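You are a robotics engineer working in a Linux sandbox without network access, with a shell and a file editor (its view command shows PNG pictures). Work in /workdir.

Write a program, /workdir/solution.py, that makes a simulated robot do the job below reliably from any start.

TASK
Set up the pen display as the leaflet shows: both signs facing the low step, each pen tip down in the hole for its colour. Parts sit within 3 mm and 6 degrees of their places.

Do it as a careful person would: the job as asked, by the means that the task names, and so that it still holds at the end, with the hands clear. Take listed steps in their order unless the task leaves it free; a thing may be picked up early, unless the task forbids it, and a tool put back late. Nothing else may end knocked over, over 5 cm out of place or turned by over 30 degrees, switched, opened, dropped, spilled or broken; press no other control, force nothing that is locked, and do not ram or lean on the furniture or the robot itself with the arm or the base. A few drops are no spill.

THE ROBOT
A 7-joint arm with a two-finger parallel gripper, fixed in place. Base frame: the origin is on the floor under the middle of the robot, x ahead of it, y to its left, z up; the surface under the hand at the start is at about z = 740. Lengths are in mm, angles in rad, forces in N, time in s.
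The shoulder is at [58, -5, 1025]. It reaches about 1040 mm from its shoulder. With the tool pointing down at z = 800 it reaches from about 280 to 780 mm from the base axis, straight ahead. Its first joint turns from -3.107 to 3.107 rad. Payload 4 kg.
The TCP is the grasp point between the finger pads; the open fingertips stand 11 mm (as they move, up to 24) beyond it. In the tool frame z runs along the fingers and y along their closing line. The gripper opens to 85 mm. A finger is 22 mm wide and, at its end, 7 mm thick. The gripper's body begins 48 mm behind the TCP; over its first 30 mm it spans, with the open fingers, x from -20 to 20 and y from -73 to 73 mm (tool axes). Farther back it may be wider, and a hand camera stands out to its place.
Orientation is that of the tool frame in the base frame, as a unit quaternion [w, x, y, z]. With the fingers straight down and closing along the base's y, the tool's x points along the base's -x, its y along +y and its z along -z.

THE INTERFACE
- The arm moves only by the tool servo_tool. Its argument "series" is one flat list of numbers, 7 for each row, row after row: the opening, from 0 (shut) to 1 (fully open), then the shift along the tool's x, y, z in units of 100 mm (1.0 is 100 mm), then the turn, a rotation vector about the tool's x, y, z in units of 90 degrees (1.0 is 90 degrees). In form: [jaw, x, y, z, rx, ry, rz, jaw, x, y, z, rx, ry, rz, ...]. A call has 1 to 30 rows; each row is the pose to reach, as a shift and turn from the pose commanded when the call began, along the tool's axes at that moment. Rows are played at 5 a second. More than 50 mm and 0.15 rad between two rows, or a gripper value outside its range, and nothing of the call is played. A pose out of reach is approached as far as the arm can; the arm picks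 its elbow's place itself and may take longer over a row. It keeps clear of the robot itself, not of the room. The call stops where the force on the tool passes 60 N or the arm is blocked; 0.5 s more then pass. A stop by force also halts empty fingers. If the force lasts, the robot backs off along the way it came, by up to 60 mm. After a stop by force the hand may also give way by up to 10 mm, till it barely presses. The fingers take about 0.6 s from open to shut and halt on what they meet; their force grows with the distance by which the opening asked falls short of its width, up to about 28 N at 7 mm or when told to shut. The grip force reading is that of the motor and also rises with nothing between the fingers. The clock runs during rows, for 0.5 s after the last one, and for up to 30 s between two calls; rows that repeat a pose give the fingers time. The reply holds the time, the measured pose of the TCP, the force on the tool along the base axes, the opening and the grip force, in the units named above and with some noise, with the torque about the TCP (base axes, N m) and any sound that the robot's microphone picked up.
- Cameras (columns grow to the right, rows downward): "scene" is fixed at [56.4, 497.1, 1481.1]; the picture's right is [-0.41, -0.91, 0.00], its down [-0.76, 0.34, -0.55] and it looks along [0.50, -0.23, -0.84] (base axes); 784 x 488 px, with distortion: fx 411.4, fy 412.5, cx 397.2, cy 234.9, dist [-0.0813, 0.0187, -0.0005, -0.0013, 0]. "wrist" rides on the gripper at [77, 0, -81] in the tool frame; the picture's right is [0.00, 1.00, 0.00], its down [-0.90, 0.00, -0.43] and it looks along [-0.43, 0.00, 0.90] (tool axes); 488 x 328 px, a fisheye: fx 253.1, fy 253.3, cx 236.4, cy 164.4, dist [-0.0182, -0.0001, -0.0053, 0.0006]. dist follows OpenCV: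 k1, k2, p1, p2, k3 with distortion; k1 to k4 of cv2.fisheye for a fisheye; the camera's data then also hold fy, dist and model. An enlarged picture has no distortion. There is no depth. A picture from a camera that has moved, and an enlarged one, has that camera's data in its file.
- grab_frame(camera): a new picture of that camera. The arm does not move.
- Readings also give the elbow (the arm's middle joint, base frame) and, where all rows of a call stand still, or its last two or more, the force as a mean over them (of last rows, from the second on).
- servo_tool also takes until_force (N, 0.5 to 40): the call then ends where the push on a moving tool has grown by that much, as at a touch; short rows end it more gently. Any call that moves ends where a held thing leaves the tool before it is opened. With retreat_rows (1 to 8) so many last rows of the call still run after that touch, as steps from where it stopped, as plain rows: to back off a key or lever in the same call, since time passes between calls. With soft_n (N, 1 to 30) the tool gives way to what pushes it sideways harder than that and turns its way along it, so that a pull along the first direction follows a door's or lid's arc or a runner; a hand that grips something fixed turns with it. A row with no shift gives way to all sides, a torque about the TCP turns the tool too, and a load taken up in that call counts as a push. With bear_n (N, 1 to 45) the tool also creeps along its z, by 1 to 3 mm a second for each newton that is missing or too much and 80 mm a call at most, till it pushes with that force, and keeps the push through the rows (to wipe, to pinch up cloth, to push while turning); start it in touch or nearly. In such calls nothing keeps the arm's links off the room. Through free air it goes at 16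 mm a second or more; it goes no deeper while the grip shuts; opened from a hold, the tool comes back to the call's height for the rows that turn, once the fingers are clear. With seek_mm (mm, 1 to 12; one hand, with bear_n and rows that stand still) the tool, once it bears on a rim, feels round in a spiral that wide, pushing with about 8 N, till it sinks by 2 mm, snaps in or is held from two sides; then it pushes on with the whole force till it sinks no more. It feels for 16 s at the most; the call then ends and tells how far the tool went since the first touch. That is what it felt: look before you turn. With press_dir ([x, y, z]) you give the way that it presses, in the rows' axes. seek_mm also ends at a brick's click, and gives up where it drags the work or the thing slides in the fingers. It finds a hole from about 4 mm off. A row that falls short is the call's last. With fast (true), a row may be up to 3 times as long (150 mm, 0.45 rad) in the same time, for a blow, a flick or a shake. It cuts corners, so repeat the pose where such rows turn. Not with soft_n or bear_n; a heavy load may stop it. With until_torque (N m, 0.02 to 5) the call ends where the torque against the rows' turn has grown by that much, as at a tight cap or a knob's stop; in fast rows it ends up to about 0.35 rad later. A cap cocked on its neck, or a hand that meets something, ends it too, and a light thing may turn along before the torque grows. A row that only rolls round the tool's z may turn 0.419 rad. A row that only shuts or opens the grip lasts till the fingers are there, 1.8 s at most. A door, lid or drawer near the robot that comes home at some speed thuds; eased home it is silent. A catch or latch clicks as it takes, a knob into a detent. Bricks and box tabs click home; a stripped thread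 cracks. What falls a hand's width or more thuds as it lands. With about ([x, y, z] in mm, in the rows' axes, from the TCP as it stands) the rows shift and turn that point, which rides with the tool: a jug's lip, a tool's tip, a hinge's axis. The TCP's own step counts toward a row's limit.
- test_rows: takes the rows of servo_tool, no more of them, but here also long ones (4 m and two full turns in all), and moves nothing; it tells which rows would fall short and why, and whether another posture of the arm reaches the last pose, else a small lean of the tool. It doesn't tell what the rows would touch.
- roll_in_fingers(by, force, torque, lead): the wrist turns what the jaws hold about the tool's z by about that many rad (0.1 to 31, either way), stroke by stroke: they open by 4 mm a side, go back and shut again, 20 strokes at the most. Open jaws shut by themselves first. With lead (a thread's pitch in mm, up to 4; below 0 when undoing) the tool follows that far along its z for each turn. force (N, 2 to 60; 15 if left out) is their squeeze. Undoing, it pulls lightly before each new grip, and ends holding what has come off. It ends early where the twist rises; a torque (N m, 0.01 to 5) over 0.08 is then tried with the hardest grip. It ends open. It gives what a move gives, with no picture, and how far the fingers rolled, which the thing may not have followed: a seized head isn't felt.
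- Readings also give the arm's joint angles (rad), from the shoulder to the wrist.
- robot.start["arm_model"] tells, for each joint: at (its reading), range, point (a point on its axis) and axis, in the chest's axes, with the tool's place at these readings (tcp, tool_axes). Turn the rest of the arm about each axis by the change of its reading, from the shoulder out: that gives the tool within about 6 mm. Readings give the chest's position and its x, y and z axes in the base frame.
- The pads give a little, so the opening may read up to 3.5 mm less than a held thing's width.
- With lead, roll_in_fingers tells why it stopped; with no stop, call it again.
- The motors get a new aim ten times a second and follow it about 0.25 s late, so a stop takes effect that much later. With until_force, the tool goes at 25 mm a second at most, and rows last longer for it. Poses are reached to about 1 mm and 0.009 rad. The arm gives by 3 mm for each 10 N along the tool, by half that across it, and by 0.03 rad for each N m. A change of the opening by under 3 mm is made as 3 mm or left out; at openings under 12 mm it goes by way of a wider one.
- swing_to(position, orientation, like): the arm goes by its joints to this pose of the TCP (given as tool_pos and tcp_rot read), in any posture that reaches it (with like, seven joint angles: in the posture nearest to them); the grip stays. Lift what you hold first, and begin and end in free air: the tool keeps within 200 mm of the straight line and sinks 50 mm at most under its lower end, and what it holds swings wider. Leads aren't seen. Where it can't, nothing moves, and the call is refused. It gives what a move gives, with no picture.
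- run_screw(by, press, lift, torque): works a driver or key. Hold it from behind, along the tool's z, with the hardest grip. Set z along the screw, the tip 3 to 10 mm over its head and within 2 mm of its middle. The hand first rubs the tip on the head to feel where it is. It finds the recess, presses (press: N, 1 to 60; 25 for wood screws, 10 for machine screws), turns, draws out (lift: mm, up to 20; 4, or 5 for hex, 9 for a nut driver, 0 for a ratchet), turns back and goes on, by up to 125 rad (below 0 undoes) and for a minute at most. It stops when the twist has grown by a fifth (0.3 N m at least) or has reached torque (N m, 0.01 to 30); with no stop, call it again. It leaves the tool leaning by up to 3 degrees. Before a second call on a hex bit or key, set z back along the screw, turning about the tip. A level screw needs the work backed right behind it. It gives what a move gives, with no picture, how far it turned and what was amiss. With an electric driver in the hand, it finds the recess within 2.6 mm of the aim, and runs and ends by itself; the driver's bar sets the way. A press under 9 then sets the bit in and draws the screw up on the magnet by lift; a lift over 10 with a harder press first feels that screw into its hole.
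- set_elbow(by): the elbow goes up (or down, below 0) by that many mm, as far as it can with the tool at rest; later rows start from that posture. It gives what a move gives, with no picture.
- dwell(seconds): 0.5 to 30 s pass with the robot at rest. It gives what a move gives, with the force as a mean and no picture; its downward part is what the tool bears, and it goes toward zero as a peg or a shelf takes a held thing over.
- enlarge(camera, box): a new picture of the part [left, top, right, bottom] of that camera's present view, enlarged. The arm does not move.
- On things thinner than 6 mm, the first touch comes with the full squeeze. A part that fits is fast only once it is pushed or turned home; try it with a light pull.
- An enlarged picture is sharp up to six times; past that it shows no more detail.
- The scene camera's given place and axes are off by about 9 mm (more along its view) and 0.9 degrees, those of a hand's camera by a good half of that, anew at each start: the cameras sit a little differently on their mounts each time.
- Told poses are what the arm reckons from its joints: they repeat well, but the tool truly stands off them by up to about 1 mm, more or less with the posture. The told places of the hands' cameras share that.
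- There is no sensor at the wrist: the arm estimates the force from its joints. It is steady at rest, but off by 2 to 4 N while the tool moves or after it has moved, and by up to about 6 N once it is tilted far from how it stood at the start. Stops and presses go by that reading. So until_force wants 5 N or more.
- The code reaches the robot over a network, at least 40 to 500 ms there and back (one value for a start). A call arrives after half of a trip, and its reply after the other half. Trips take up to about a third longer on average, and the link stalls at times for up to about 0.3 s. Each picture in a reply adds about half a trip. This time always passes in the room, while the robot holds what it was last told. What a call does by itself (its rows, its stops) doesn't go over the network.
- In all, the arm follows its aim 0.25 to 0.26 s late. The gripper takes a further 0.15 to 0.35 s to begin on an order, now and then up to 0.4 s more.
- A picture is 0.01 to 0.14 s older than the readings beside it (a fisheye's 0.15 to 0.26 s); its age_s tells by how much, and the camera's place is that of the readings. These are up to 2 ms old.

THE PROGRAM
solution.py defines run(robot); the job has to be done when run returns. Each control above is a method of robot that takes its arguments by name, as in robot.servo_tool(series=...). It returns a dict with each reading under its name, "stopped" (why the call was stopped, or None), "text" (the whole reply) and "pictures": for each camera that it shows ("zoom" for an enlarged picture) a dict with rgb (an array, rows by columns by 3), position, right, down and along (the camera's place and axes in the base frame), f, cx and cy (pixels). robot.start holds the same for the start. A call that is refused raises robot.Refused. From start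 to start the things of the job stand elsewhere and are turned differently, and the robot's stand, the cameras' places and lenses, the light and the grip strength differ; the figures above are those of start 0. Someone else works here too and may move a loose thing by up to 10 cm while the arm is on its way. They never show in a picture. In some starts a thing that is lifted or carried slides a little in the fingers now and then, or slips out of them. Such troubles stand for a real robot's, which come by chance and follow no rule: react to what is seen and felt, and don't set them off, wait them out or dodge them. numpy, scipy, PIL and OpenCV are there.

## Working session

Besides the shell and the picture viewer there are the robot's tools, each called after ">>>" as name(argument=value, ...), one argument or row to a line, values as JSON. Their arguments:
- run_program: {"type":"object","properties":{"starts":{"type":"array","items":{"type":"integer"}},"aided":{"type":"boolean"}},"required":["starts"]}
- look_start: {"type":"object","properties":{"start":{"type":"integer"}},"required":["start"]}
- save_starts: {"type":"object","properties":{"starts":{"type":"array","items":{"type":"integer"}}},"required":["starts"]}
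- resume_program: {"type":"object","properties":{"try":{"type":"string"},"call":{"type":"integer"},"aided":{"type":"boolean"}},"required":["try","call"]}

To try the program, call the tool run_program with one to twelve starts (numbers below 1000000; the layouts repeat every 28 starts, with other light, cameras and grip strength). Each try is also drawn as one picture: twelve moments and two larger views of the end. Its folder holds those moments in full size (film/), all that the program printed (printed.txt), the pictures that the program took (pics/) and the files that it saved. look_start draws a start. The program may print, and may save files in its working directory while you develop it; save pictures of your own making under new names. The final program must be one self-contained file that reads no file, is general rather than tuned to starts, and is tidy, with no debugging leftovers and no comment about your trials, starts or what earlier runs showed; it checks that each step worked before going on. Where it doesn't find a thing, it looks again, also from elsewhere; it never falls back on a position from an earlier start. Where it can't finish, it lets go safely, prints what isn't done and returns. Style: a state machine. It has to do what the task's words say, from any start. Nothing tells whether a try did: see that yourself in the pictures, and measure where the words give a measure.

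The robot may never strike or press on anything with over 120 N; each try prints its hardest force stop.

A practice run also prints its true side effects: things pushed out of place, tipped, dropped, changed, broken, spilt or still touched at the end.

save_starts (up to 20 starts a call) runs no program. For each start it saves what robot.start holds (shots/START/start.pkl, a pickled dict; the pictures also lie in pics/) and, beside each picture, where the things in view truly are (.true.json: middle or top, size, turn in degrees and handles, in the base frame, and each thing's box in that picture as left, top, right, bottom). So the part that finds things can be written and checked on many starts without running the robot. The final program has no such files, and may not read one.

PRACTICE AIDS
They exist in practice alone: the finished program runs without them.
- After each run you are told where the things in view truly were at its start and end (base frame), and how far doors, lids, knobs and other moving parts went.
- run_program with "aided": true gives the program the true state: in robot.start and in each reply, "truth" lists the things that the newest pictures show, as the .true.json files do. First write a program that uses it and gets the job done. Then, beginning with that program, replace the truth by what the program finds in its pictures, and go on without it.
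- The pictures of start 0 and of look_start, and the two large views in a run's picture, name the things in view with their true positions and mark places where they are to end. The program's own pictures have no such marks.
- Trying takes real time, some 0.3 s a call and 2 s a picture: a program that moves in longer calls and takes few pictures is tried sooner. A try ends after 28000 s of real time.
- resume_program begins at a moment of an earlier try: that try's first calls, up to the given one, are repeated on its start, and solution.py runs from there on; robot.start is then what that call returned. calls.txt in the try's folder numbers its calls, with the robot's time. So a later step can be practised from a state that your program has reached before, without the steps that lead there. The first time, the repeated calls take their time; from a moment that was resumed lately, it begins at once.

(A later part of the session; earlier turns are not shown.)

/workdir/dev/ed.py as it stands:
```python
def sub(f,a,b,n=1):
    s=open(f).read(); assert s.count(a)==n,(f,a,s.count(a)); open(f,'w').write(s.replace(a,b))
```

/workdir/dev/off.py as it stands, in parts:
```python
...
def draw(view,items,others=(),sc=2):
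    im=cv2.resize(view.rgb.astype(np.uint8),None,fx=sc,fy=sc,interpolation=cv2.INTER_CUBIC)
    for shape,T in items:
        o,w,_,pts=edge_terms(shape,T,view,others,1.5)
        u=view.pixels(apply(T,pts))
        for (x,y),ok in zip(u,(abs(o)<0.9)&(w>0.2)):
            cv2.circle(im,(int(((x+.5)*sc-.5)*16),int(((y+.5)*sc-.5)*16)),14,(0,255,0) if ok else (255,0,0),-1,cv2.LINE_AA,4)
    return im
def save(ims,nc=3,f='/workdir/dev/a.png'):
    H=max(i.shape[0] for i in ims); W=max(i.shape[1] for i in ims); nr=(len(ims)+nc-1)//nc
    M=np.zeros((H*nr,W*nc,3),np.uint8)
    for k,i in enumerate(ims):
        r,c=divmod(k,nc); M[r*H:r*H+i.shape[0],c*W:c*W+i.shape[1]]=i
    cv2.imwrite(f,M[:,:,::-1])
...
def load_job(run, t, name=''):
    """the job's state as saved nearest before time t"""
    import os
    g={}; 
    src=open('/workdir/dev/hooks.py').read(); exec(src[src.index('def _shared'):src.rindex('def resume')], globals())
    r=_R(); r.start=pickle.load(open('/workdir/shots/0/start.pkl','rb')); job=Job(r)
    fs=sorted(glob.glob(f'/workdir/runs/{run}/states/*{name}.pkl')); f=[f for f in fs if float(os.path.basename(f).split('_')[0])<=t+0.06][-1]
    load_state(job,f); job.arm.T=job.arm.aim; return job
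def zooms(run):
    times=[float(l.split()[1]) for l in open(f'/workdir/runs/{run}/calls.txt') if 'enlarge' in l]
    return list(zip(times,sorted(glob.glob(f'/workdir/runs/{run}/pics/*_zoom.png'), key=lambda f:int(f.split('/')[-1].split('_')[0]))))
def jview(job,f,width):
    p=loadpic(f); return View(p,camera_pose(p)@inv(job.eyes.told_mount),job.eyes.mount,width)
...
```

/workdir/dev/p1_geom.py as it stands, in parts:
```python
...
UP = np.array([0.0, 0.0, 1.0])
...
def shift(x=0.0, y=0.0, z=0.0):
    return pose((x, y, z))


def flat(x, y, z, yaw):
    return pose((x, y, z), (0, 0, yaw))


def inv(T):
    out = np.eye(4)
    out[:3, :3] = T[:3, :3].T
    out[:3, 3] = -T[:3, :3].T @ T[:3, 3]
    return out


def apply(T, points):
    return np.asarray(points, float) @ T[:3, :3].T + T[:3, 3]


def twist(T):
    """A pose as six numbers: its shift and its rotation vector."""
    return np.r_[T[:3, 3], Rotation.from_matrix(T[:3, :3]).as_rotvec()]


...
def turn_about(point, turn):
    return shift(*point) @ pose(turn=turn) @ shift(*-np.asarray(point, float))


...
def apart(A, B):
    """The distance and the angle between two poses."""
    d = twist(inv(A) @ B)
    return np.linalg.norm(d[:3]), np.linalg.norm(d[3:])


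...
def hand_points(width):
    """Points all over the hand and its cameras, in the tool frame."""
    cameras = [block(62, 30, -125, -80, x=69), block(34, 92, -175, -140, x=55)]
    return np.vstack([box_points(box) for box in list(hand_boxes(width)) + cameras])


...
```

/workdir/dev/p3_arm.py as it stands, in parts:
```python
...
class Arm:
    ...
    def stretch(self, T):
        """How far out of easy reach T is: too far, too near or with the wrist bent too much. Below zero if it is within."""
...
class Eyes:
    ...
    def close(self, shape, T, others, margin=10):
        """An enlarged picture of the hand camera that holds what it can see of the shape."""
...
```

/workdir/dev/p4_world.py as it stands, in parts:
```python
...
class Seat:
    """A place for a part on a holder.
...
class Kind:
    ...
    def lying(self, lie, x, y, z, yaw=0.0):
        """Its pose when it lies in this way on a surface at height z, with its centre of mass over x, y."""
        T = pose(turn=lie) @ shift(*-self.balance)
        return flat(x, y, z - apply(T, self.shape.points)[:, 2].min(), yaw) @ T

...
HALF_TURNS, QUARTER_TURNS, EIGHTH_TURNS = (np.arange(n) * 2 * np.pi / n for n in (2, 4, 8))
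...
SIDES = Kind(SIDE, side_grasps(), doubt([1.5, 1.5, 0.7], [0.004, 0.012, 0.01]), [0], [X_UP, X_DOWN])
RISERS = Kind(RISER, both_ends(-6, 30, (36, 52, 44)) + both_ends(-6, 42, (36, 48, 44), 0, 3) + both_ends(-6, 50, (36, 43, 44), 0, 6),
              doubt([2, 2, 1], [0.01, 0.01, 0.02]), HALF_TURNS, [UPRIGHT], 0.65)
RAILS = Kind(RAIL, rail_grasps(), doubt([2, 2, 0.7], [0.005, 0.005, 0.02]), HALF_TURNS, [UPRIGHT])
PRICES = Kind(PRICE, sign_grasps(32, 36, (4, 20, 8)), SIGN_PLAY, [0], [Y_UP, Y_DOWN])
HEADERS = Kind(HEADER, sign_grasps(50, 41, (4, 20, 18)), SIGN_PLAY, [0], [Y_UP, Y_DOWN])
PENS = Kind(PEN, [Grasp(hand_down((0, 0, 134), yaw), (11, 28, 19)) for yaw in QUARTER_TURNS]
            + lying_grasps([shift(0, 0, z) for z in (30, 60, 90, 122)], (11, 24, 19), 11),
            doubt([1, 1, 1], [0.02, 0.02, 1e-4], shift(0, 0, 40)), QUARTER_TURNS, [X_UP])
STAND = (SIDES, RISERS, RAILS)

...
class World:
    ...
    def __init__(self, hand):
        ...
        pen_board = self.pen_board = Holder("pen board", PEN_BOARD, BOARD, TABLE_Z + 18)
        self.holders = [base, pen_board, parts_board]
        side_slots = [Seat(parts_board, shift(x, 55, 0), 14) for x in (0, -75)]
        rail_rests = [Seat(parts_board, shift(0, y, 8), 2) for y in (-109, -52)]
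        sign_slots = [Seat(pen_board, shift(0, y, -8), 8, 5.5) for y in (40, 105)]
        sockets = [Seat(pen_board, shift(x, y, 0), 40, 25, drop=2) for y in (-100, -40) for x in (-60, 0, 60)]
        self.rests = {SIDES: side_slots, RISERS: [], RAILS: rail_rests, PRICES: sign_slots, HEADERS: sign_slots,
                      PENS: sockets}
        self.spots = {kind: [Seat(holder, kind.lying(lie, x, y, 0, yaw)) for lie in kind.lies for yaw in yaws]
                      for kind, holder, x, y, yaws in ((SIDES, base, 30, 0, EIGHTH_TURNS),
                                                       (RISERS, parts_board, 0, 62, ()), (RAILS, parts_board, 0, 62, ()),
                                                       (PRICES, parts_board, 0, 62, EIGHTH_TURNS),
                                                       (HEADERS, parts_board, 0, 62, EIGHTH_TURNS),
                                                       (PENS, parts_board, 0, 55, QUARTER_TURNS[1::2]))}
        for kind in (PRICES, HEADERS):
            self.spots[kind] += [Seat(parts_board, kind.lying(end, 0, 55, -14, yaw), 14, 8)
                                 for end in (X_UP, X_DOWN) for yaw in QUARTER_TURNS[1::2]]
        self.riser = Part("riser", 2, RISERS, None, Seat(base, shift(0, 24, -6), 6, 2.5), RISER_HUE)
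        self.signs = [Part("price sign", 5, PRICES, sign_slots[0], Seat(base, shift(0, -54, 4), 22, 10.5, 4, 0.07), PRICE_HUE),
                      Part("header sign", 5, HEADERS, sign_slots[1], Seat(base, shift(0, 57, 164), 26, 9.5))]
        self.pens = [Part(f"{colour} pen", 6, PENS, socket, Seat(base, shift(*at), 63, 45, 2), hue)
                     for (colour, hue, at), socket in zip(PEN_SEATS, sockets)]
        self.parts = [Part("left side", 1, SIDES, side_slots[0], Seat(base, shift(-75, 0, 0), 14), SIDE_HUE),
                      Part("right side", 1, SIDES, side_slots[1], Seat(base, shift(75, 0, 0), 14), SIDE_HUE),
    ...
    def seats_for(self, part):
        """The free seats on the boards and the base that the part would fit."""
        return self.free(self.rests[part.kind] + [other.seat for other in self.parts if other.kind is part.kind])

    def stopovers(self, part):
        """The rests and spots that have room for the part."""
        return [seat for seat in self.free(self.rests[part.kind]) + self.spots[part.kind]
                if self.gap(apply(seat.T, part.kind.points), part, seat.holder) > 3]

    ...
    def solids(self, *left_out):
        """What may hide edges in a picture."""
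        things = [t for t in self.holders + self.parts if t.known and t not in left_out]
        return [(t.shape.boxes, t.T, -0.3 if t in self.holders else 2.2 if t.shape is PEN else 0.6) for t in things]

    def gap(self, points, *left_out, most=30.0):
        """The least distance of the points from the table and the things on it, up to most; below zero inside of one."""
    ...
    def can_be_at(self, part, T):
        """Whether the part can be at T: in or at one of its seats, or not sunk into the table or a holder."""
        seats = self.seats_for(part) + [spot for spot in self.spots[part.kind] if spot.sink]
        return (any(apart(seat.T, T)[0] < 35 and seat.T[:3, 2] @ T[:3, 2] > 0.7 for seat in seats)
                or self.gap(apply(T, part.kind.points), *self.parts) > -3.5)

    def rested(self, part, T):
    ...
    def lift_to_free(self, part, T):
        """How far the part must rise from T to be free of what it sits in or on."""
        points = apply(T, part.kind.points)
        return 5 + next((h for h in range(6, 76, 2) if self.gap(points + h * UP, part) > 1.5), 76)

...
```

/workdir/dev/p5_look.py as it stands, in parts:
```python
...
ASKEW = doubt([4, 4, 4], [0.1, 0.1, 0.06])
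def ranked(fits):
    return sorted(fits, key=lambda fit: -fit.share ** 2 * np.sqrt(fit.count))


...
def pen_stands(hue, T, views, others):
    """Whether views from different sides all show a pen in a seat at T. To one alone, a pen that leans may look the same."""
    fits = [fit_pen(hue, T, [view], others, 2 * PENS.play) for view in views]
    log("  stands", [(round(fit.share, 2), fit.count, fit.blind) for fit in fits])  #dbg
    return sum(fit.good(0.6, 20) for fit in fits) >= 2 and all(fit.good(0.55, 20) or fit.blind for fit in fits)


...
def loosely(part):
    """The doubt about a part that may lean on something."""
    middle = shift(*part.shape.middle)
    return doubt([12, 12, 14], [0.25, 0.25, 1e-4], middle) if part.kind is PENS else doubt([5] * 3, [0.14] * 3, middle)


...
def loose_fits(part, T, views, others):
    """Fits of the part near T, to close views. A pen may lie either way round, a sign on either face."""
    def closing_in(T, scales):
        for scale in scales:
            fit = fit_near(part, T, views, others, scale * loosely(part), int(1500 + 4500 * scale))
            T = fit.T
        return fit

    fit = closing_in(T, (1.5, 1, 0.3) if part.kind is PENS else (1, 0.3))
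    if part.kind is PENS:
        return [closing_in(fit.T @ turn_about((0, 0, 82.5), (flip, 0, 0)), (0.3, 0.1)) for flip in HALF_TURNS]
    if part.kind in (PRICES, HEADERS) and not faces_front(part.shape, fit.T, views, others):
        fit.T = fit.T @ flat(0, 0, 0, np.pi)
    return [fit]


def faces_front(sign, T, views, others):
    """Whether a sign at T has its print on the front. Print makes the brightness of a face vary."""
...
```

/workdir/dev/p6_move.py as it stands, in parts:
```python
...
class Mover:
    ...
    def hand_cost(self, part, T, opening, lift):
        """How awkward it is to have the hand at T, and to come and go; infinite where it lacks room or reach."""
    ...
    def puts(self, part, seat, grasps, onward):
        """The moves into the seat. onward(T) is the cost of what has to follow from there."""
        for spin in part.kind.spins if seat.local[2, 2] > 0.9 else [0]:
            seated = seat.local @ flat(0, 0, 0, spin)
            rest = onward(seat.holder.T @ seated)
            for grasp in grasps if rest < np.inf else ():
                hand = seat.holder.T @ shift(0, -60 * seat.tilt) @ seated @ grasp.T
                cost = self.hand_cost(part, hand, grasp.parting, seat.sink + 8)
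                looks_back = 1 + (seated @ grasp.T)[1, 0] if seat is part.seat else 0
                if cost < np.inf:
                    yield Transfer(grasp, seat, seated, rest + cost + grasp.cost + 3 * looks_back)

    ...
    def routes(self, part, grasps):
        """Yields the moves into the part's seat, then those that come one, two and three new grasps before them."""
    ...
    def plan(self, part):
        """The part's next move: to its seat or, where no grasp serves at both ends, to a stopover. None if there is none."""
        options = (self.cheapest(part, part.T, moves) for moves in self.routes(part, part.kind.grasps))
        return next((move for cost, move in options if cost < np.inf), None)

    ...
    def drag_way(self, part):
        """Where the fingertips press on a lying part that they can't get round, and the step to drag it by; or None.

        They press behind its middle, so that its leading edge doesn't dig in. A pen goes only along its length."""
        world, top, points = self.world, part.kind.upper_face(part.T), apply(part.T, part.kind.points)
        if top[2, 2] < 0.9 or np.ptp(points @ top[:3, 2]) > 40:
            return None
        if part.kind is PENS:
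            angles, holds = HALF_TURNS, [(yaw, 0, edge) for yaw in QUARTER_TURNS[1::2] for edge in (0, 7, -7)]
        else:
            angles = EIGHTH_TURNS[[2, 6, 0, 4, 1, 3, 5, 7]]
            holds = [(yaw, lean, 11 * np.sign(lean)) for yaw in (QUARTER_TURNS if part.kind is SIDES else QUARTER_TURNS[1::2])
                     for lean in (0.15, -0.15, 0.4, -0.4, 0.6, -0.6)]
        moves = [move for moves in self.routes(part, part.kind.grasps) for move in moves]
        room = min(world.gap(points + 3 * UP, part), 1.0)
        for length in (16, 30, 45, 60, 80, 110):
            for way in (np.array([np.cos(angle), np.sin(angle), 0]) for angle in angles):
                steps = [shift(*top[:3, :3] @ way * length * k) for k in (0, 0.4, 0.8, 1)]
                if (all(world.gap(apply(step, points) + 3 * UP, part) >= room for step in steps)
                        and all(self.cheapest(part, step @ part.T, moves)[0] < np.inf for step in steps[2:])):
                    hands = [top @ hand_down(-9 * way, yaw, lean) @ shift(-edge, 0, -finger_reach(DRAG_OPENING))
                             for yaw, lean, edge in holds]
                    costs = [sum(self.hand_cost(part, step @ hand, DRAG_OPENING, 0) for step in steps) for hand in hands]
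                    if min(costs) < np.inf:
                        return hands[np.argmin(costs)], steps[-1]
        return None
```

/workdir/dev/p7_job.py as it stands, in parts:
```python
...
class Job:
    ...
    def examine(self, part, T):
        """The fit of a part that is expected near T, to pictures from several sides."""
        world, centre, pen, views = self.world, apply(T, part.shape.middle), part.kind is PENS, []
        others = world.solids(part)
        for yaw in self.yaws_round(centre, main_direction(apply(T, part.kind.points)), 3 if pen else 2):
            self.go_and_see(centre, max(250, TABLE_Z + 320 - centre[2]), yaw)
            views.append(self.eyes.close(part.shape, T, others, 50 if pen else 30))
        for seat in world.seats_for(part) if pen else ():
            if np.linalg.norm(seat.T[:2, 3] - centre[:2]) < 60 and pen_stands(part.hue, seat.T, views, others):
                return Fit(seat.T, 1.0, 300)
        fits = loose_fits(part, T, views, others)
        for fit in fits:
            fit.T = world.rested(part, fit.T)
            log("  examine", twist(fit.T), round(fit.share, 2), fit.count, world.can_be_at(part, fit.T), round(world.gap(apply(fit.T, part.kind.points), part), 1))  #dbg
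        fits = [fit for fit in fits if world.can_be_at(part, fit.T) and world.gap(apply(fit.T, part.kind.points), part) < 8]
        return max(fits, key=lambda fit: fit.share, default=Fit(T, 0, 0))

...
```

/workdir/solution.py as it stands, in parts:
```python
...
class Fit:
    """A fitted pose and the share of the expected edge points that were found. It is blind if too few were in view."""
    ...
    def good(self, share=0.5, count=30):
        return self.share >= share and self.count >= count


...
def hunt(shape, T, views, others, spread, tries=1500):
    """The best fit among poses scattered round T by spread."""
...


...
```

View /workdir/dev/a.png

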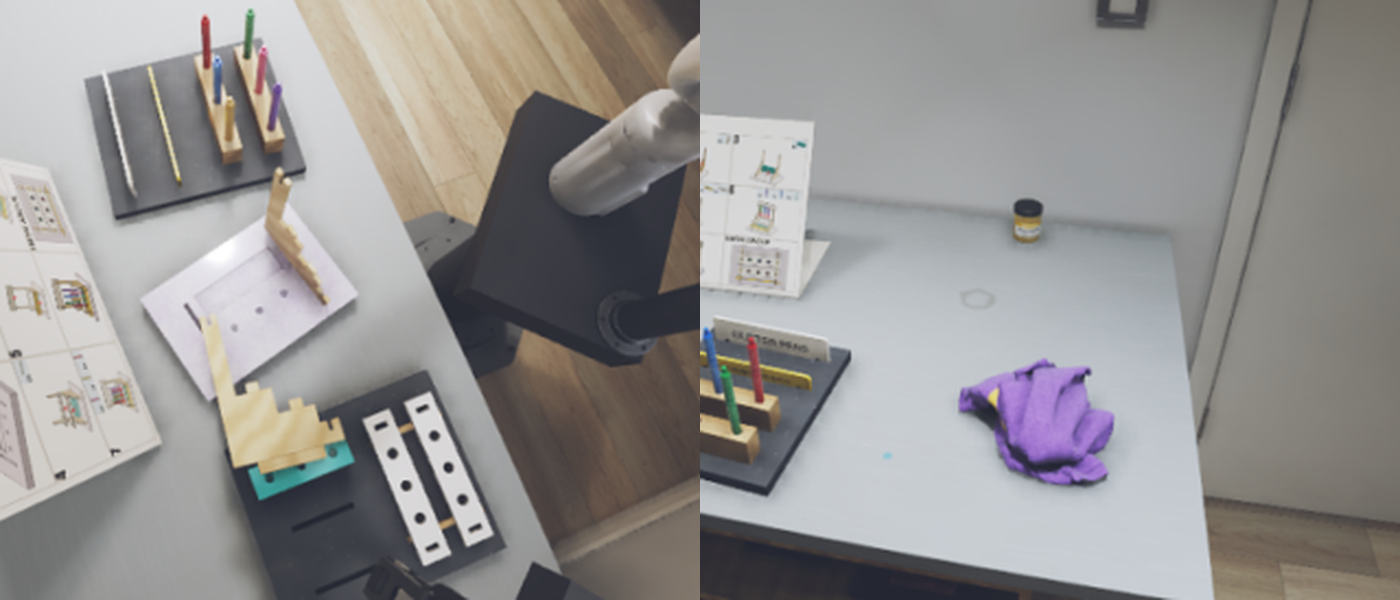

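```bash
cd /workdir/dev && cat off.py | sed -n 1,80p; ls ../runs/032_start108/states | tr '\n' ' '; ls ../runs/032_start110/states | tr '\n' ' '
```

```text
# offline helpers
import sys, json, pickle, glob, os, time
sys.path.insert(0,'/workdir/dev')
src=''.join(open(f).read() for f in sorted(glob.glob('/workdir/dev/p[0-9]_*.py')))
exec(compile(src,'core','exec'))
np.set_printoptions(precision=3,suppress=True,linewidth=170)
def told(p):
    T=np.eye(4); T[:3,:3]=Rotation.from_matrix(np.array([p['right'],p['down'],p['along']]).T).as_matrix(); T[:3,3]=p['position']; return T
s_,c_=0.4308,0.9024
M0=np.eye(4); M0[:3,:3]=Rotation.from_matrix(np.array([[0,1,0],[-c_,0,-s_],[-s_,0,c_]]).T).as_matrix(); M0[:3,3]=[77.2,0,-81.4]
def loadpic(f):
    p=json.load(open(f[:-4]+'.json')); p['rgb']=cv2.imread(f)[:,:,::-1].copy(); return p
def wview(p,mount=None,width=85):
    if isinstance(p,str): p=loadpic(p)
    return View(p,told(p)@inv(M0),M0.copy() if mount is None else mount,width)
def sview(p):
    if isinstance(p,str): p=loadpic(p)
    return View(p,np.eye(4),told(p))
def draw(view,items,others=(),sc=2):
    im=cv2.resize(view.rgb.astype(np.uint8),None,fx=sc,fy=sc,interpolation=cv2.INTER_CUBIC)
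    for shape,T in items:
        o,w,_,pts=edge_terms(shape,T,view,others,1.5)
        u=view.pixels(apply(T,pts))
        for (x,y),ok in zip(u,(abs(o)<0.9)&(w>0.2)):
            cv2.circle(im,(int(((x+.5)*sc-.5)*16),int(((y+.5)*sc-.5)*16)),14,(0,255,0) if ok else (255,0,0),-1,cv2.LINE_AA,4)
    return im
def save(ims,nc=3,f='/workdir/dev/a.png'):
    H=max(i.shape[0] for i in ims); W=max(i.shape[1] for i in ims); nr=(len(ims)+nc-1)//nc
    M=np.zeros((H*nr,W*nc,3),np.uint8)
    for k,i in enumerate(ims):
        r,c=divmod(k,nc); M[r*H:r*H+i.shape[0],c*W:c*W+i.shape[1]]=i
    cv2.imwrite(f,M[:,:,::-1])
def truth(i):
    T={}
    for c in ('scene','wrist'):
        for t in json.load(open(f'/workdir/shots/{i}/pics/000_{c}.true.json'))['things']: T[(t['name'],tuple(t['centre']))]=t
    return list(T.values())
def log(*a): print(*a)
def true_world(i,arm):
    W=World(arm); L=truth(i); T={t['name']:t for t in L}
    P=lambda t,z:flat(*t['centre'][:2],z,np.radians(t['yaw']))
    W.base.set(P(T['resin base'],764))
    if 'stand parts board' in T: W.parts_board.set(P(T['stand parts board'],758))
    else:
        S=[t for t in L if t['name']=='stepped side']; c=np.mean([t['centre'] for t in S],0)
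        W.parts_board.set(flat(*c[:2],758,np.radians(S[0]['yaw']))@shift(37.5*(len(S)>1),-56,0))
    if 'pen and sign board' in T: W.pen_board.set(P(T['pen and sign board'],758))
    elif 'header sign' in T: W.pen_board.set(P(T['header sign'],758)@shift(0,-105,0))
    else: return None
    W.riser.set(P(T['riser block'],758))
    return W
def run_mount(run):
    for l in open(f'/workdir/runs/{run}/log.txt'):
        if 'residual' in l:
            d=np.array(l[l.rindex('[')+1:l.rindex(']')].split(),float)
            b=np.array(l[l.index('[')+1:l.index(']')].split(),float)
            st=json.load(open(f'/workdir/runs/{run}/pics/000_wrist.json'))
            return M0@untwist(d),untwist(b)
class _R: pass
def load_job(run, t, name=''):
    """the job's state as saved nearest before time t"""
    import os
    g={}; 
    src=open('/workdir/dev/hooks.py').read(); exec(src[src.index('def _shared'):src.rindex('def resume')], globals())
    r=_R(); r.start=pickle.load(open('/workdir/shots/0/start.pkl','rb')); job=Job(r)
    fs=sorted(glob.glob(f'/workdir/runs/{run}/states/*{name}.pkl')); f=[f for f in fs if float(os.path.basename(f).split('_')[0])<=t+0.06][-1]
    load_state(job,f); job.arm.T=job.arm.aim; return job
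def zooms(run):
    times=[float(l.split()[1]) for l in open(f'/workdir/runs/{run}/calls.txt') if 'enlarge' in l]
    return list(zip(times,sorted(glob.glob(f'/workdir/runs/{run}/pics/*_zoom.png'), key=lambda f:int(f.split('/')[-1].split('_')[0]))))
def jview(job,f,width):
    p=loadpic(f); return View(p,camera_pose(p)@inv(job.eyes.told_mount),job.eyes.mount,width)
def state_times(run,name):
    return [float(os.path.basename(f).split('_')[0]) for f in sorted(glob.glob(f'/workdir/runs/{run}/states/*_{name}.pkl'))]
def wides(run):
    times=[float(l.split()[1]) for l in open(f'/workdir/runs/{run}/calls.txt') if 'grab_frame' in l]
    files=sorted(glob.glob(f'/workdir/runs/{run}/pics/*_wrist.png')+glob.glob(f'/workdir/runs/{run}/pics/*_scene.png'), key=lambda f:int(f.split('/')[-1].split('_')[0]))[2:]
    return list(zip(times,files))
00086.0_search.pkl 00114.3_choose.pkl 00129.8_take.pkl 00148.8_survey.pkl 00161.5_choose.pkl 00161.5_search.pkl 00207.3_choose.pkl 00217.5_take.pkl 00236.8_survey.pkl 00249.0_choose.pkl 00249.0_search.pkl 00294.0_choose.pkl 00300.9_take.pkl 00335.2_insert.pkl 00343.1_locate.pkl 00353.1_choose.pkl 00365.5_take.pkl 00395.3_insert.pkl 00405.3_choose.pkl 00411.6_survey.pkl 00427.2_locate.pkl 00439.3_choose.pkl 00446.8_survey.pkl 00459.5_locate.pkl 00471.5_choose.pkl 00478.8_survey.pkl 00491.6_choose.pkl 00083.6_search.pkl 00109.3_choose.pkl 00122.6_take.pkl 00142.9_survey.pkl 00155.3_choose.pkl 00155.3_search.pkl 00200.6_choose.pkl 00211.6_take.pkl 00235.9_survey.pkl 00248.2_choose.pkl 00248.2_search.pkl 00293.5_choose.pkl 00300.2_take.pkl 00331.2_insert.pkl 00339.3_locate.pkl 00349.8_choose.pkl 00359.1_take.pkl 00387.6_insert.pkl 00391.4_insert.pkl 00402.4_locate.pkl 00417.8_choose.pkl 00435.4_take.pkl 00461.1_insert.pkl 00470.7_choose.pkl 00477.3_survey.pkl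 00491.9_locate.pkl 00505.4_choose.pkl 00512.9_survey.pkl 00525.2_locate.pkl 00537.4_choose.pkl 00544.3_survey.pkl 00556.3_choose.pkl 
```

```bash
cd /workdir/dev && cat > t1.py <<'E'
from off import *
for run,t in (('032_start108',207.3),('032_start110',200.6),('032_start108',405.3),('032_start110',470.7)):
    job=load_job(run,t,'choose'); W=job.world; M=job.mover; p=W.parts[0]
    print(run,t,twist(p.T),'stopovers',len(W.stopovers(p)),[len(m) for m in M.routes(p,p.kind.grasps)])
    lift=W.lift_to_free(p,p.T); print('lift',lift)
    for k,g in enumerate(p.kind.grasps):
        T=p.T@g.T
        if T[2,2]>-0.45: continue
        c=M.hand_cost(p,T,g.opening,lift)
        pts=apply(T,hand_points(g.opening))
        inm=[any(m.grasp is g for m in ms) for ms in M.routes(p,p.kind.grasps)] if c<np.inf else ''
        if t<300: print('  ',k,g.T[:3,3].round(),'down %.2f'%T[2,2],'st %.0f'%job.arm.stretch(shift(0,0,lift)@T),'gap %.1f'%W.gap(pts+1.5*UP,p),'c %.1f'%c,inm)
E
python3 t1.py
```

```text
032_start108 207.3 [306.757 516.453 799.654   0.732   1.609  -0.671] stopovers 17 [20, 32, 32, 32]
lift 11
   13 [-21.  57. 126.] down -0.48 st -120 gap 15.9 c 0.2 [False, False, False, False]
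   15 [-21.  57. 174.] down -0.48 st -105 gap 8.7 c 0.2 [False, False, False, False]
   17 [-21.  57. 126.] down -0.48 st -120 gap -11.9 c inf 
   19 [-21.  57. 174.] down -0.48 st -105 gap 4.1 c 0.3 [False, False, False, False]
   21 [-23.  57. 123.] down -0.70 st -133 gap 15.6 c 0.2 [False, False, False, False]
   23 [-23.  57. 171.] down -0.70 st -123 gap 8.5 c 0.2 [False, False, False, False]
   25 [-23.  57. 123.] down -0.70 st -133 gap 15.6 c 0.3 [False, False, False, False]
   27 [-23.  57. 171.] down -0.70 st -123 gap 8.5 c 0.2 [False, False, False, False]
   29 [-21.  57. 112.] down -0.99 st -127 gap 15.1 c 0.2 [False, False, False, False]
   31 [-21.  57. 160.] down -0.99 st -133 gap 8.0 c 0.2 [False, False, False, False]
   33 [-21.  57. 112.] down -0.99 st -127 gap 15.1 c 0.3 [False, False, False, False]
   35 [-21.  57. 160.] down -0.99 st -133 gap 8.0 c 0.2 [False, False, False, False]
   37 [-24.  57. 105.] down -0.96 st -94 gap 17.8 c 0.2 [False, False, False, False]
   39 [-24.  57. 153.] down -0.96 st -110 gap 10.7 c 0.2 [False, False, False, False]
   41 [-24.  57. 105.] down -0.96 st -94 gap 17.8 c 0.3 [False, False, False, False]
   43 [-24.  57. 153.] down -0.96 st -110 gap 10.7 c 0.2 [False, False, False, False]
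   45 [-23.  57. 101.] down -0.86 st -69 gap 17.3 c 0.2 [False, False, False, False]
   47 [-23.  57. 149.] down -0.86 st -89 gap 10.2 c 0.2 [False, False, False, False]
   49 [-23.  57. 101.] down -0.86 st -69 gap 17.3 c 0.3 [False, False, False, False]
   51 [-23.  57. 149.] down -0.86 st -89 gap 10.2 c 0.2 [False, False, False, False]
032_start110 200.6 [294.727 353.79  750.977   0.911   1.056  -0.977] stopovers 17 [16, 32, 32, 32]
lift 11
   13 [-21.  57. 126.] down -0.77 st -222 gap 18.4 c 0.2 [False, False, False, False]
   15 [-21.  57. 174.] down -0.77 st -257 gap 28.0 c 0.2 [False, False, False, False]
   17 [-21.  57. 126.] down -0.77 st -222 gap 18.4 c 0.3 [False, False, False, False]
   19 [-21.  57. 174.] down -0.77 st -257 gap 28.0 c 0.2 [False, False, False, False]
   21 [-23.  57. 123.] down -0.91 st -221 gap 19.3 c 0.2 [False, False, False, False]
   23 [-23.  57. 171.] down -0.91 st -222 gap 30.0 c 0.2 [False, False, False, False]
   25 [-23.  57. 123.] down -0.91 st -221 gap 19.3 c 0.3 [False, False, False, False]
   27 [-23.  57. 171.] down -0.91 st -222 gap 30.0 c 0.3 [False, False, False, False]
   29 [-21.  57. 112.] down -0.96 st -298 gap 15.5 c 0.2 [False, False, False, False]
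   31 [-21.  57. 160.] down -0.96 st -321 gap 27.0 c 0.2 [False, False, False, False]
   33 [-21.  57. 112.] down -0.96 st -298 gap 15.5 c 0.3 [False, False, False, False]
   35 [-21.  57. 160.] down -0.96 st -321 gap 27.0 c 0.3 [False, False, False, False]
   37 [-24.  57. 105.] down -0.77 st -219 gap 14.5 c 0.2 [False, False, False, False]
   39 [-24.  57. 153.] down -0.77 st -252 gap 27.7 c 0.2 [False, False, False, False]
   41 [-24.  57. 105.] down -0.77 st -219 gap 16.1 c 0.3 [False, False, False, False]
   43 [-24.  57. 153.] down -0.77 st -252 gap 27.7 c 0.3 [False, False, False, False]
   45 [-23.  57. 101.] down -0.60 st -173 gap -3.2 c inf 
   47 [-23.  57. 149.] down -0.60 st -209 gap 21.7 c 0.2 [False, False, False, False]
   49 [-23.  57. 101.] down -0.60 st -173 gap 16.5 c 0.3 [False, False, False, False]
   51 [-23.  57. 149.] down -0.60 st -209 gap 28.1 c 0.3 [False, False, False, False]
032_start108 405.3 [306.757 516.453 799.654   0.732   1.609  -0.671] stopovers 2 [15, 20, 20, 20]
lift 11
032_start110 470.7 [294.727 353.79  750.977   0.911   1.056  -0.977] stopovers 2 [14, 20, 20, 20]
lift 11
```

```bash
cd /workdir/dev && cat > t2.py <<'E'
from off import *
run='032_start109'
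Z=zooms(run); ims=[]
for t0,t1 in ((1395,1410.5),(1099,1112.5)):
    job=load_job(run,t0+0.5,'locate'); W=job.world; p=job.part
    fs=[f for t,f in Z if t0<=t<=t1]; print(fs)
    views=[jview(job,f,10) for f in fs[-2:]]; others=W.solids(p)
    print('T',twist(p.T))
    for sp in (p.kind.play,2.5*p.kind.play,ASKEW,loosely(p)):
        f=hunt(p.shape,p.T,views,others,sp,3000); print(twist(inv(p.T)@f.T),f.share,f.count)
    f=hunt(p.shape,p.T,views,others,2.5*p.kind.play)
    ims+=[cv2.resize(draw(v,[(p.shape,f.T)],others,1),(640,480)) for v in views]
save(ims,2)
E
python3 t2.py
```

```text
['/workdir/runs/032_start109/pics/452_zoom.png', '/workdir/runs/032_start109/pics/455_zoom.png']
T [651.307 186.75  749.964   0.      0.     -0.843]
[ 1.054 -0.536  0.561  0.007  0.    -0.009] 0.615979381443299 239
[ 1.316 -0.468  1.194  0.004  0.001 -0.01 ] 0.6377551020408163 250
[ 1.487  0.409  4.722 -0.    -0.043  0.003] 0.9595238095238096 403
[ 1.504  0.427  4.726  0.    -0.043  0.003] 0.9619047619047619 404
['/workdir/runs/032_start109/pics/367_zoom.png', '/workdir/runs/032_start109/pics/371_zoom.png']
T [257.032 575.46  838.722   0.454  -1.523   0.454]
[-0.009 -0.207  0.364 -0.    -0.     0.002] 0.08579088471849866 32
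[ 1.997  8.753 -1.915 -0.025  0.018  0.035] 0.2783171521035599 86
[-2.895 11.876 -0.789 -0.131 -0.011  0.162] 0.6765676567656765 205
[-0.396  5.316 -2.37  -0.    -0.009  0.234] 0.38493723849372385 92
```

View /workdir/dev/a.png

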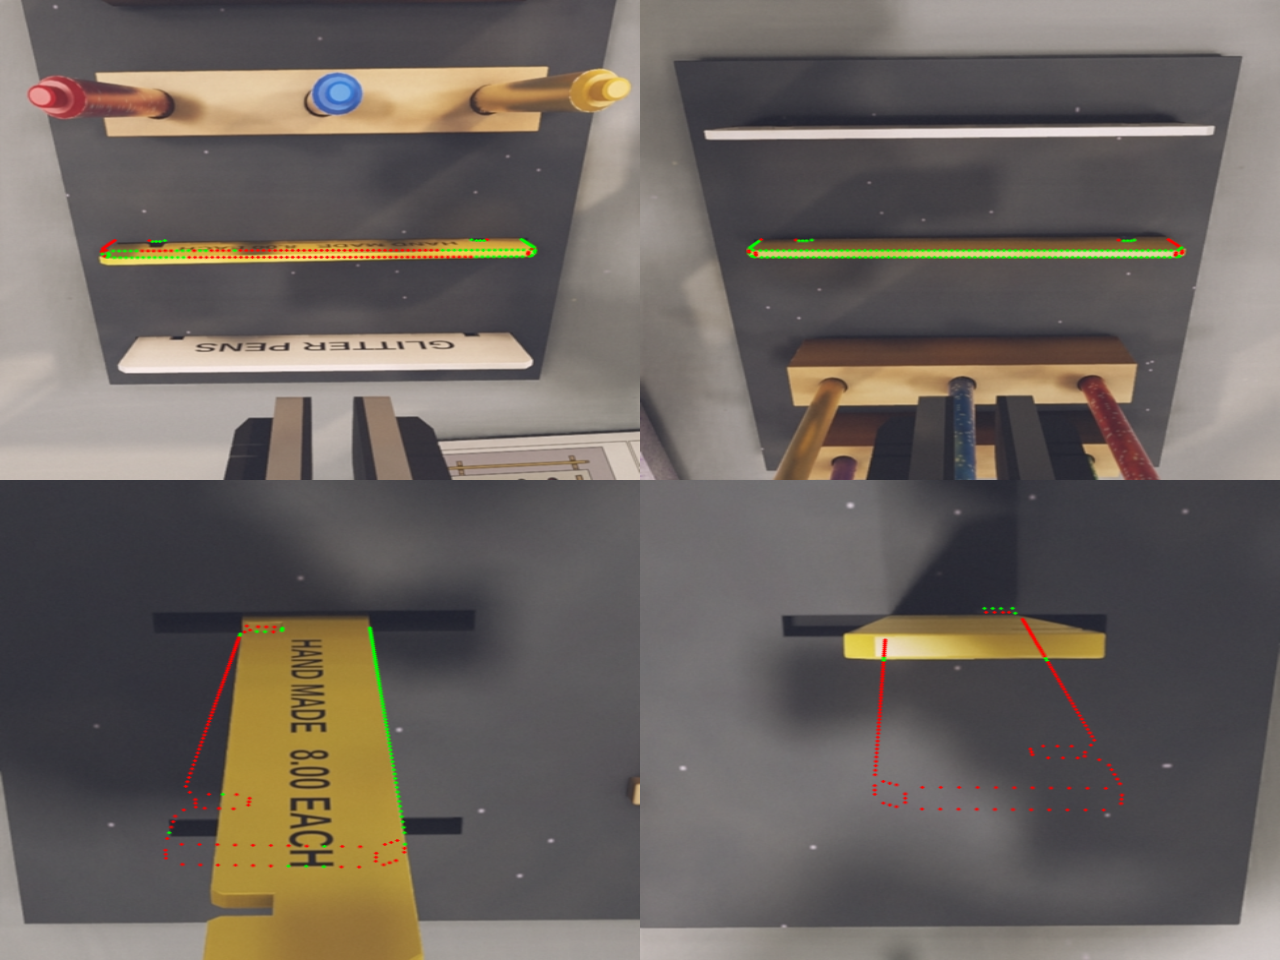

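```bash
cd /workdir/dev && sed -n '/2248. choose/,/2341. follow/p' ../runs/032_start109/log.txt | sed 's/  */ /g; s/ J .*//' | cut -c1-170
```

```text
[2248] choose header sign
[2248] approach header sign
 plan base [ 0. 57. 164. 0. 0. 0.] grasp [ 4. 0. 45.8 3.001 0. -0.928] 6.2
 way 30.0 level 980
 part [ 0.356 0.034 -0.036 0.002 -0. -0. ] 0.98 122
[2260] take header sign
 grip 3.9 [ 2.6 -0.8 2.2] [-0.953 -0.519 -1.711 -0. -0.002 0. ]
 rock? [ 2.2 0.9 -1.8]
 rock? [ 2.2 0.9 -1.8]
 rock? [ 2.2 0.9 -1.8]
 rock? [ 2.2 0.9 -1.8]
 lifted [-0.4 -0.3 -1. ]
[2270] carry header sign
 way 25.5 level 1071
 part [-1.525 -0.243 -0. -0.004 0. 0.003] 0.67 92
 holder base [ 0.181 -0.051 0.102 -0.002 -0.001 0. ] 0.82 358
[2283] insert header sign
 holder base [-0.324 -0.005 0.007 0. -0.001 -0.002] 0.78 309
 down [-0.111 -0.007 -1.405 -0.003 0.003 0.001] [ 2.356 -1.1 0.1 ]
 part [ 0.763 0.197 -0. 0.001 0. -0.001] 0.77 91
 seen [ 0.651 0.191 -1.409 -0.002 0.003 0. ]
[2289] release header sign
[2294] check header sign
 holder base [ 0.16 -0.429 -0.172 -0. 0.001 -0.001] 0.84 700
 holder base [ 0.243 0.441 0.231 -0.002 0. 0.002] 0.82 874
 part [ 0.147 1.184 -0.985 0.019 -0. -0.002] 0.52 254
 part [ 3.39 -2.58 -7.967 -0.018 -0.001 -0.002] 0.62 310
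 print -0.24 0.005881814
 print 0.26 0.04064128
 settle [ 3.39 -2.58 -7.967 -0.018 -0.001 -0.002] 3.43
[2306] locate header sign
 print 0.33 0.027922887
 print -0.16 0.0055940137
 examine [319.446 311.702 913.179 -0.083 -0.038 0.83 ] 0.78 421 True -2.4
[2316] choose header sign
[2316] approach header sign
 plan base [ 0. 57. 164. 0. 0. 0.] grasp [ 4. 0. 41. 3.142 0. 0. ] 3.2
 way 30.0 level 1114
 part [-1.953 -0.169 -0.078 0.004 -0. 0.001] 0.9 92
[2327] take header sign
 grip 3.9 [-0.2 1.7 -0.9] [-0.366 -0.456 0.436 0.004 0.007 0.004]
 rock? [ 1.2 -1.3 -3.6]
 rock? [ 1.2 -1.3 -3.6]
 rock? [ 1.2 -1.3 -3.6]
 rock? [ 1.2 -1.3 -3.6]
 lifted [ 2.8 0.3 -3.6]
[2337] carry header sign
 way 18.0 level 1038
 part [-0.164 -0.187 -0. -0.003 0. 0.001] 0.78 80
 holder base [-0.51 -0.084 0.007 -0. -0. -0.003] 0.21 152
[2341] follow_holder header sign
```

```bash
cd /workdir/dev && python3 - <<'E'
from ed import sub
sub('p5_look.py','''    """Fits of the part near T, to close views. A pen may lie either way round, a sign on either face."""''',
'''    """Fits of the part near T, to close views.

    A pen may lie either way round and a sign on either face; a sign that stands on end leans one way or the other."""''')
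sub('p5_look.py','''    fit = closing_in(T, (1.5, 1, 0.3) if part.kind is PENS else (1, 0.3))
    if part.kind is PENS:
        return [closing_in(fit.T @ turn_about((0, 0, 82.5), (flip, 0, 0)), (0.3, 0.1)) for flip in HALF_TURNS]
    if part.kind in (PRICES, HEADERS) and not faces_front(part.shape, fit.T, views, others):
        fit.T = fit.T @ flat(0, 0, 0, np.pi)
    return [fit]
''','''    if part.kind is PENS:
        rough = closing_in(T, (1.5, 1, 0.3)).T
        return [closing_in(rough @ turn_about((0, 0, 82.5), (flip, 0, 0)), (0.3, 0.1)) for flip in HALF_TURNS]
    fits = [closing_in(T, (scale, 0.3)) for scale in (1, 0.5)]
    if part.kind in SIGNS and abs(T[2, 0]) > 0.9:
        fits += [closing_in(T @ turn_about((-88 * T[2, 0], 0, 0), (0, 0, lean)), (0.5, 0.3)) for lean in (-0.18, 0.18)]
    for fit in fits:
        if part.kind in SIGNS and not faces_front(part.shape, fit.T, views, others):
            fit.T = fit.T @ flat(0, 0, 0, np.pi)
    return fits
''')
sub('p5_look.py','''    return sum(fit.good(0.6, 20) for fit in fits) >= 2 and all(fit.good(0.55, 20) or fit.blind for fit in fits)''',
'''    return sum(fit.good(0.6, 20) for fit in fits) >= 2 and all(fit.good(0.42, 15) or fit.blind for fit in fits)''')
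sub('p4_world.py','''STAND = (SIDES, RISERS, RAILS)''','''STAND, SIGNS = (SIDES, RISERS, RAILS), (PRICES, HEADERS)''')
sub('p4_world.py','''        for kind in (PRICES, HEADERS):
            self.spots''','''        for kind in SIGNS:
            self.spots''')
sub('p4_world.py','''        self.spots = {kind: [Seat(holder, kind.lying(lie, x, y, 0, yaw)) for lie in kind.lies for yaw in yaws]
                      for kind, holder, x, y, yaws in ((SIDES, base, 30, 0, EIGHTH_TURNS),
                                                       (RISERS, parts_board, 0, 62, ()), (RAILS, parts_board, 0, 62, ()),
                                                       (PRICES, parts_board, 0, 62, EIGHTH_TURNS),
                                                       (HEADERS, parts_board, 0, 62, EIGHTH_TURNS),
                                                       (PENS, parts_board, 0, 55, QUARTER_TURNS[1::2]))}
''','''        self.spots = {kind: [] for kind in self.rests}
        for kind, holder, x, y, yaws in ((SIDES, base, -40, 0, EIGHTH_TURNS), (SIDES, base, 40, 0, EIGHTH_TURNS),
                                         (PRICES, parts_board, 0, 62, EIGHTH_TURNS), (HEADERS, parts_board, 0, 62, EIGHTH_TURNS),
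                                         (PENS, parts_board, 0, 55, QUARTER_TURNS[1::2])):
            self.spots[kind] += [Seat(holder, kind.lying(lie, x, y, 0, yaw)) for lie in kind.lies for yaw in yaws]
''')
sub('p4_world.py','''        """Whether the part can be at T: in or at one of its seats, or not sunk into the table or a holder."""
        seats = self.seats_for(part) + [spot for spot in self.spots[part.kind] if spot.sink]
        return (any(apart(seat.T, T)[0] < 35 and seat.T[:3, 2] @ T[:3, 2] > 0.7 for seat in seats)
                or self.gap(apply(T, part.kind.points), *self.parts) > -3.5)
''','''        """Whether the part can be at T: sunk into the table or a holder only at a seat, and no deeper than that goes."""
        def lowest(T):
            return apply(T, part.kind.points)[:, 2].min()

        seats = self.seats_for(part) + [spot for spot in self.spots[part.kind] if spot.sink]
        leeway = 12 if part.kind is PENS else 5
        return (any(apart(seat.T, T)[0] < 35 and seat.T[:3, 2] @ T[:3, 2] > 0.7 and lowest(T) > lowest(seat.T) - leeway
                    for seat in seats) or self.gap(apply(T, part.kind.points), *self.parts) > -3.5)
''')
sub('p6_move.py','''        for spin in part.kind.spins if seat.local[2, 2] > 0.9 else [0]:
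            seated''','''        spins = part.kind.spins if seat is part.seat or part.kind is PENS else HALF_TURNS
        for spin in spins if seat.local[2, 2] > 0.9 else [0]:
            seated''')
sub('p7_job.py','''            views.append(self.eyes.close(part.shape, T, others, 50 if pen else 30))''','''            views.append(self.eyes.close(part.shape, T, others, 50))''')
sub('p7_job.py','''        fits = [fit for fit in fits if world.can_be_at(part, fit.T) and world.gap(apply(fit.T, part.kind.points), part) < 8]
        return max(fits, key=lambda fit: fit.share, default=Fit(T, 0, 0))''','''        fits = [fit for fit in fits if world.can_be_at(part, fit.T) and world.gap(apply(fit.T, part.kind.points), part) < 8]
        return ranked(fits + [Fit(T, 0, 0)])[0]''')
E
cat > t1.py <<'E'
from off import *
for run,t in (('032_start108',207.3),('032_start110',200.6),('032_start108',405.3),('032_start110',470.7)):
    job=load_job(run,t,'choose'); W=job.world; M=job.mover; p=W.parts[0]
    W.spots[SIDES]=[Seat(W.base, SIDES.lying(lie, x, 0, 0, yaw)) for x in (-40,40) for lie in SIDES.lies for yaw in EIGHTH_TURNS]
    t0=time.time(); m=M.plan(p)
    print(run,t,'stopovers',len(W.stopovers(p)),m and (m.seat.holder.name,twist(m.seated),twist(m.grasp.T),m.cost),time.time()-t0)
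run='032_start109'
Z=zooms(run); ims=[]
import off
for t0,t1 in ((1395,1410.5),(1099,1112.5),(1615,1626.5)):
    job=load_job(run,t0+0.5,'locate'); W=job.world; p=job.part
    fs=[f for t,f in Z if t0<=t<=t1]
    views=[jview(job,f,10) for f in fs[-2:]]; others=W.solids(p)
    for f in loose_fits(p,p.T,views,others): print('FIT',twist(inv(p.T)@f.T),round(f.share,2),f.count,W.can_be_at(p,f.T))
E
python3 t1.py | grep -v print
```

```text
032_start108 207.3 stopovers 33 ('parts board', array([ 0.   , 55.   ,  0.   ,  0.   ,  0.   ,  3.142]), array([-22.963,  57.   , 170.68 ,   2.815,  -0.   ,   1.395]), np.float64(17.005746103915133)) 1.2468421459197998
032_start110 200.6 stopovers 33 ('parts board', array([ 0.   , 55.   ,  0.   ,  0.   ,  0.   ,  3.142]), array([-20.557,  57.   , 174.034,   2.977,  -0.   ,   1.003]), np.float64(16.90882046554858)) 0.818295955657959
032_start108 405.3 stopovers 14 ('parts board', array([ 0.   , 55.   ,  0.   ,  0.   ,  0.   ,  3.142]), array([-22.963,  57.   , 170.68 ,   2.815,  -0.   ,   1.395]), np.float64(14.76109688211262)) 0.7957725524902344
032_start110 470.7 stopovers 13 ('parts board', array([ 0.   , 55.   ,  0.   ,  0.   ,  0.   ,  3.142]), array([-20.557,  57.   , 174.034,   2.977,  -0.   ,   1.003]), np.float64(14.675689871927847)) 0.488797664642334
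FIT [  2.28    6.087 -12.507   0.019  -0.023   0.008] 0.79 275 False
FIT [ 1.51   0.432  4.74   0.    -0.043  0.003] 0.96 402 True
FIT [ 2.364 15.658 -0.278  0.302  0.027  0.185] 0.45 131 True
FIT [0.684 4.423 0.444 0.    0.017 0.288] 0.34 75 True
FIT [  0.125 -15.505   3.642  -0.052  -0.008   2.951] 0.15 32 True
FIT [-0.981 15.238 -0.967  0.     0.     0.173] 0.8 170 True
FIT [-1.071 -1.316  0.29  -0.001  0.001 -0.   ] 0.91 190 True
FIT [-1.058 -1.312  0.291 -0.001  0.001 -0.   ] 0.91 190 True
FIT [-4.022 -9.514 -3.094 -0.024  0.046 -0.103] 0.39 81 True
FIT [ 2.121 16.428  1.963 -0.004 -0.142  0.177] 0.38 51 True
```

```bash
cd /workdir/dev && sed -n '/1610. release/,/1881. drag/p' ../runs/032_start109/log.txt | grep -v -E "print|way" | sed 's/  */ /g; s/ J .*//' | cut -c1-170; ls ../runs/032_start109/states | grep locate | tr '\n' ' '
```

```text
[1610] release header sign
[1615] locate header sign
 examine [264.161 578.361 838.629 0.456 -1.522 0.456] 0.75 310 True -8.7
[1626] search header sign
 guesses [([263.3, 578.9, 838.4, 0.5, -1.5, 0.4], 0.88, 183), ([263.3, 578.9, 838.4, 0.5, -1.5, 0.4], 0.88, 183), ([168.3, 448.7, 762.5, -0.5, 1.7, -2.0], 0.58, 197)]
 examine [263.979 578.578 838.925 0.462 -1.521 0.463] 0.71 294 True -8.4
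 examine [181.212 445.795 755.371 -0.586 1.967 -1.828] 0.69 221 False -7.4
 guesses [([263.5, 578.5, 840.2, 0.4, -1.5, 0.5], 0.94, 144), ([263.5, 578.5, 840.2, 0.4, -1.5, 0.5], 0.94, 144), ([306.6, 324.2, 795.5, -1.5, -0.6, 0.7], 0.55, 155), ([1
 examine [319.178 304.111 788.036 -1.468 -0.698 0.6 ] 0.4 183 True -2.9
 guesses [([264.0, 578.2, 838.9, 0.5, -1.5, 0.5], 0.86, 235), ([264.0, 578.2, 838.9, 0.5, -1.5, 0.5], 0.86, 235), ([317.4, 277.1, 768.6, 0.8, -1.8, -1.7], 0.79, 186), ([3
 examine [318.03 276.064 769.575 0.835 -1.883 -1.609] 0.68 128 False -11.9
 guesses [([263.7, 579.1, 838.4, 0.5, -1.5, 0.5], 0.95, 158), ([263.7, 579.1, 838.4, 0.5, -1.5, 0.5], 0.95, 158), ([396.5, 272.9, 764.0, 1.5, 0.7, 0.6], 0.81, 135)]
 examine [395.505 271.765 768.133 1.568 0.689 0.629] 0.73 285 True -3.0
 guesses [([264.1, 578.6, 840.0, 0.4, -1.5, 0.5], 0.93, 197), ([264.1, 578.6, 840.0, 0.4, -1.5, 0.5], 0.93, 197), ([172.6, 468.9, 795.7, 1.5, 0.5, 0.5], 0.55, 187), ([172
 examine [180.93 464.711 791.782 1.511 0.442 0.474] 0.22 137 True 22.5
[1881] choose header sign
[1881] drag header sign
00843.5_locate.pkl 01099.1_locate.pkl 01394.9_locate.pkl 01543.5_locate.pkl 01614.7_locate.pkl 01909.4_locate.pkl 02305.8_locate.pkl 
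```

```bash
cd /workdir/dev && cat > t1.py <<'E'
from off import *
job=load_job('032_start109',1881,'choose'); W=job.world; M=job.mover; p=W.signs[1]
print(twist(p.T),p.troubles, [ (q.name,q.troubles) for q in W.signs])
R=list(M.routes(p,p.kind.grasps)); print([len(m) for m in R], [ (s.holder.name,twist(s.local).round(1).tolist()) for s in W.stopovers(p) if s.sink])
lift=W.lift_to_free(p,p.T); print('lift',lift)
for k,g in enumerate(p.kind.grasps):
    T=p.T@g.T
    if T[2,2]>-0.40: continue
    c=M.hand_cost(p,T,g.opening,lift)
    pts=apply(T,hand_points(g.opening))
    print('  ',k,g.T[:3,3].round(),'down %.2f'%T[2,2],'st %.0f'%job.arm.stretch(shift(0,0,lift)@T),'st0 %.0f'%job.arm.stretch(T),'gap %.1f'%W.gap(pts+1.5*UP,p),'c %.1f'%c,[any(m.grasp is g for m in ms) for ms in R])
E
python3 t1.py
```

```text
[395.505 271.765 768.133   1.568   0.689   0.629] 3 [('price sign', 4), ('header sign', 3)]
[33, 46, 66, 82] [('pen board', [0.0, 105.0, -8.0, 0.0, 0.0, 0.0]), ('parts board', [0.0, 79.5, 81.0, 1.2, -1.2, 1.2]), ('parts board', [-0.0, 30.5, 81.0, -1.2, -1.2, -1.2]), ('parts board', [-0.0, 30.5, 81.0, -1.2, 1.2, 1.2]), ('parts board', [0.0, 79.5, 81.0, 1.2, 1.2, -1.2])]
lift 65
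   42 [11. 19. 25.] down -0.61 st 99 st0 48 gap -3.9 c inf [False, False, False, True]
   45 [-11.  19.  25.] down -0.60 st 393 st0 364 gap -3.9 c inf [False, False, True, True]
   46 [11. 19. 25.] down -0.61 st 99 st0 48 gap -3.9 c inf [False, False, False, True]
   49 [-11.  19.  25.] down -0.60 st 393 st0 364 gap -8.8 c inf [False, False, True, True]
   50 [ 8. 21. 25.] down -0.79 st -89 st0 -93 gap -3.9 c inf [False, False, False, True]
   53 [-8. 21. 25.] down -0.79 st 131 st0 169 gap -3.9 c inf [False, False, False, True]
   54 [ 8. 21. 25.] down -0.79 st -89 st0 -93 gap -3.9 c inf [False, False, False, True]
   57 [-8. 21. 25.] down -0.79 st 131 st0 169 gap -3.9 c inf [False, False, True, True]
   58 [ 0. 19. 25.] down -0.99 st -263 st0 -278 gap -4.0 c inf [False, False, False, True]
   61 [-0. 19. 25.] down -0.99 st -263 st0 -278 gap -4.0 c inf [False, False, False, True]
   62 [ 0. 19. 25.] down -0.99 st -263 st0 -278 gap -4.0 c inf [False, False, False, True]
   65 [-0. 19. 25.] down -0.99 st -263 st0 -278 gap -4.0 c inf [False, False, False, True]
   66 [-6. 21. 25.] down -0.90 st -129 st0 -70 gap -3.9 c inf [False, False, False, True]
   69 [ 6. 21. 25.] down -0.91 st -142 st0 -151 gap -3.9 c inf [False, False, False, True]
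   70 [-6. 21. 25.] down -0.90 st -129 st0 -70 gap -3.9 c inf [False, False, False, True]
   73 [ 6. 21. 25.] down -0.91 st -142 st0 -151 gap -3.9 c inf [False, False, False, True]
   74 [-9. 21. 25.] down -0.77 st 163 st0 196 gap -4.0 c inf [False, False, True, True]
   77 [ 9. 21. 25.] down -0.78 st -82 st0 -86 gap -3.8 c inf [False, False, False, True]
   78 [-9. 21. 25.] down -0.77 st 163 st0 196 gap -4.0 c inf [False, False, False, True]
   81 [ 9. 21. 25.] down -0.78 st -82 st0 -86 gap -3.8 c inf [False, False, False, True]
```

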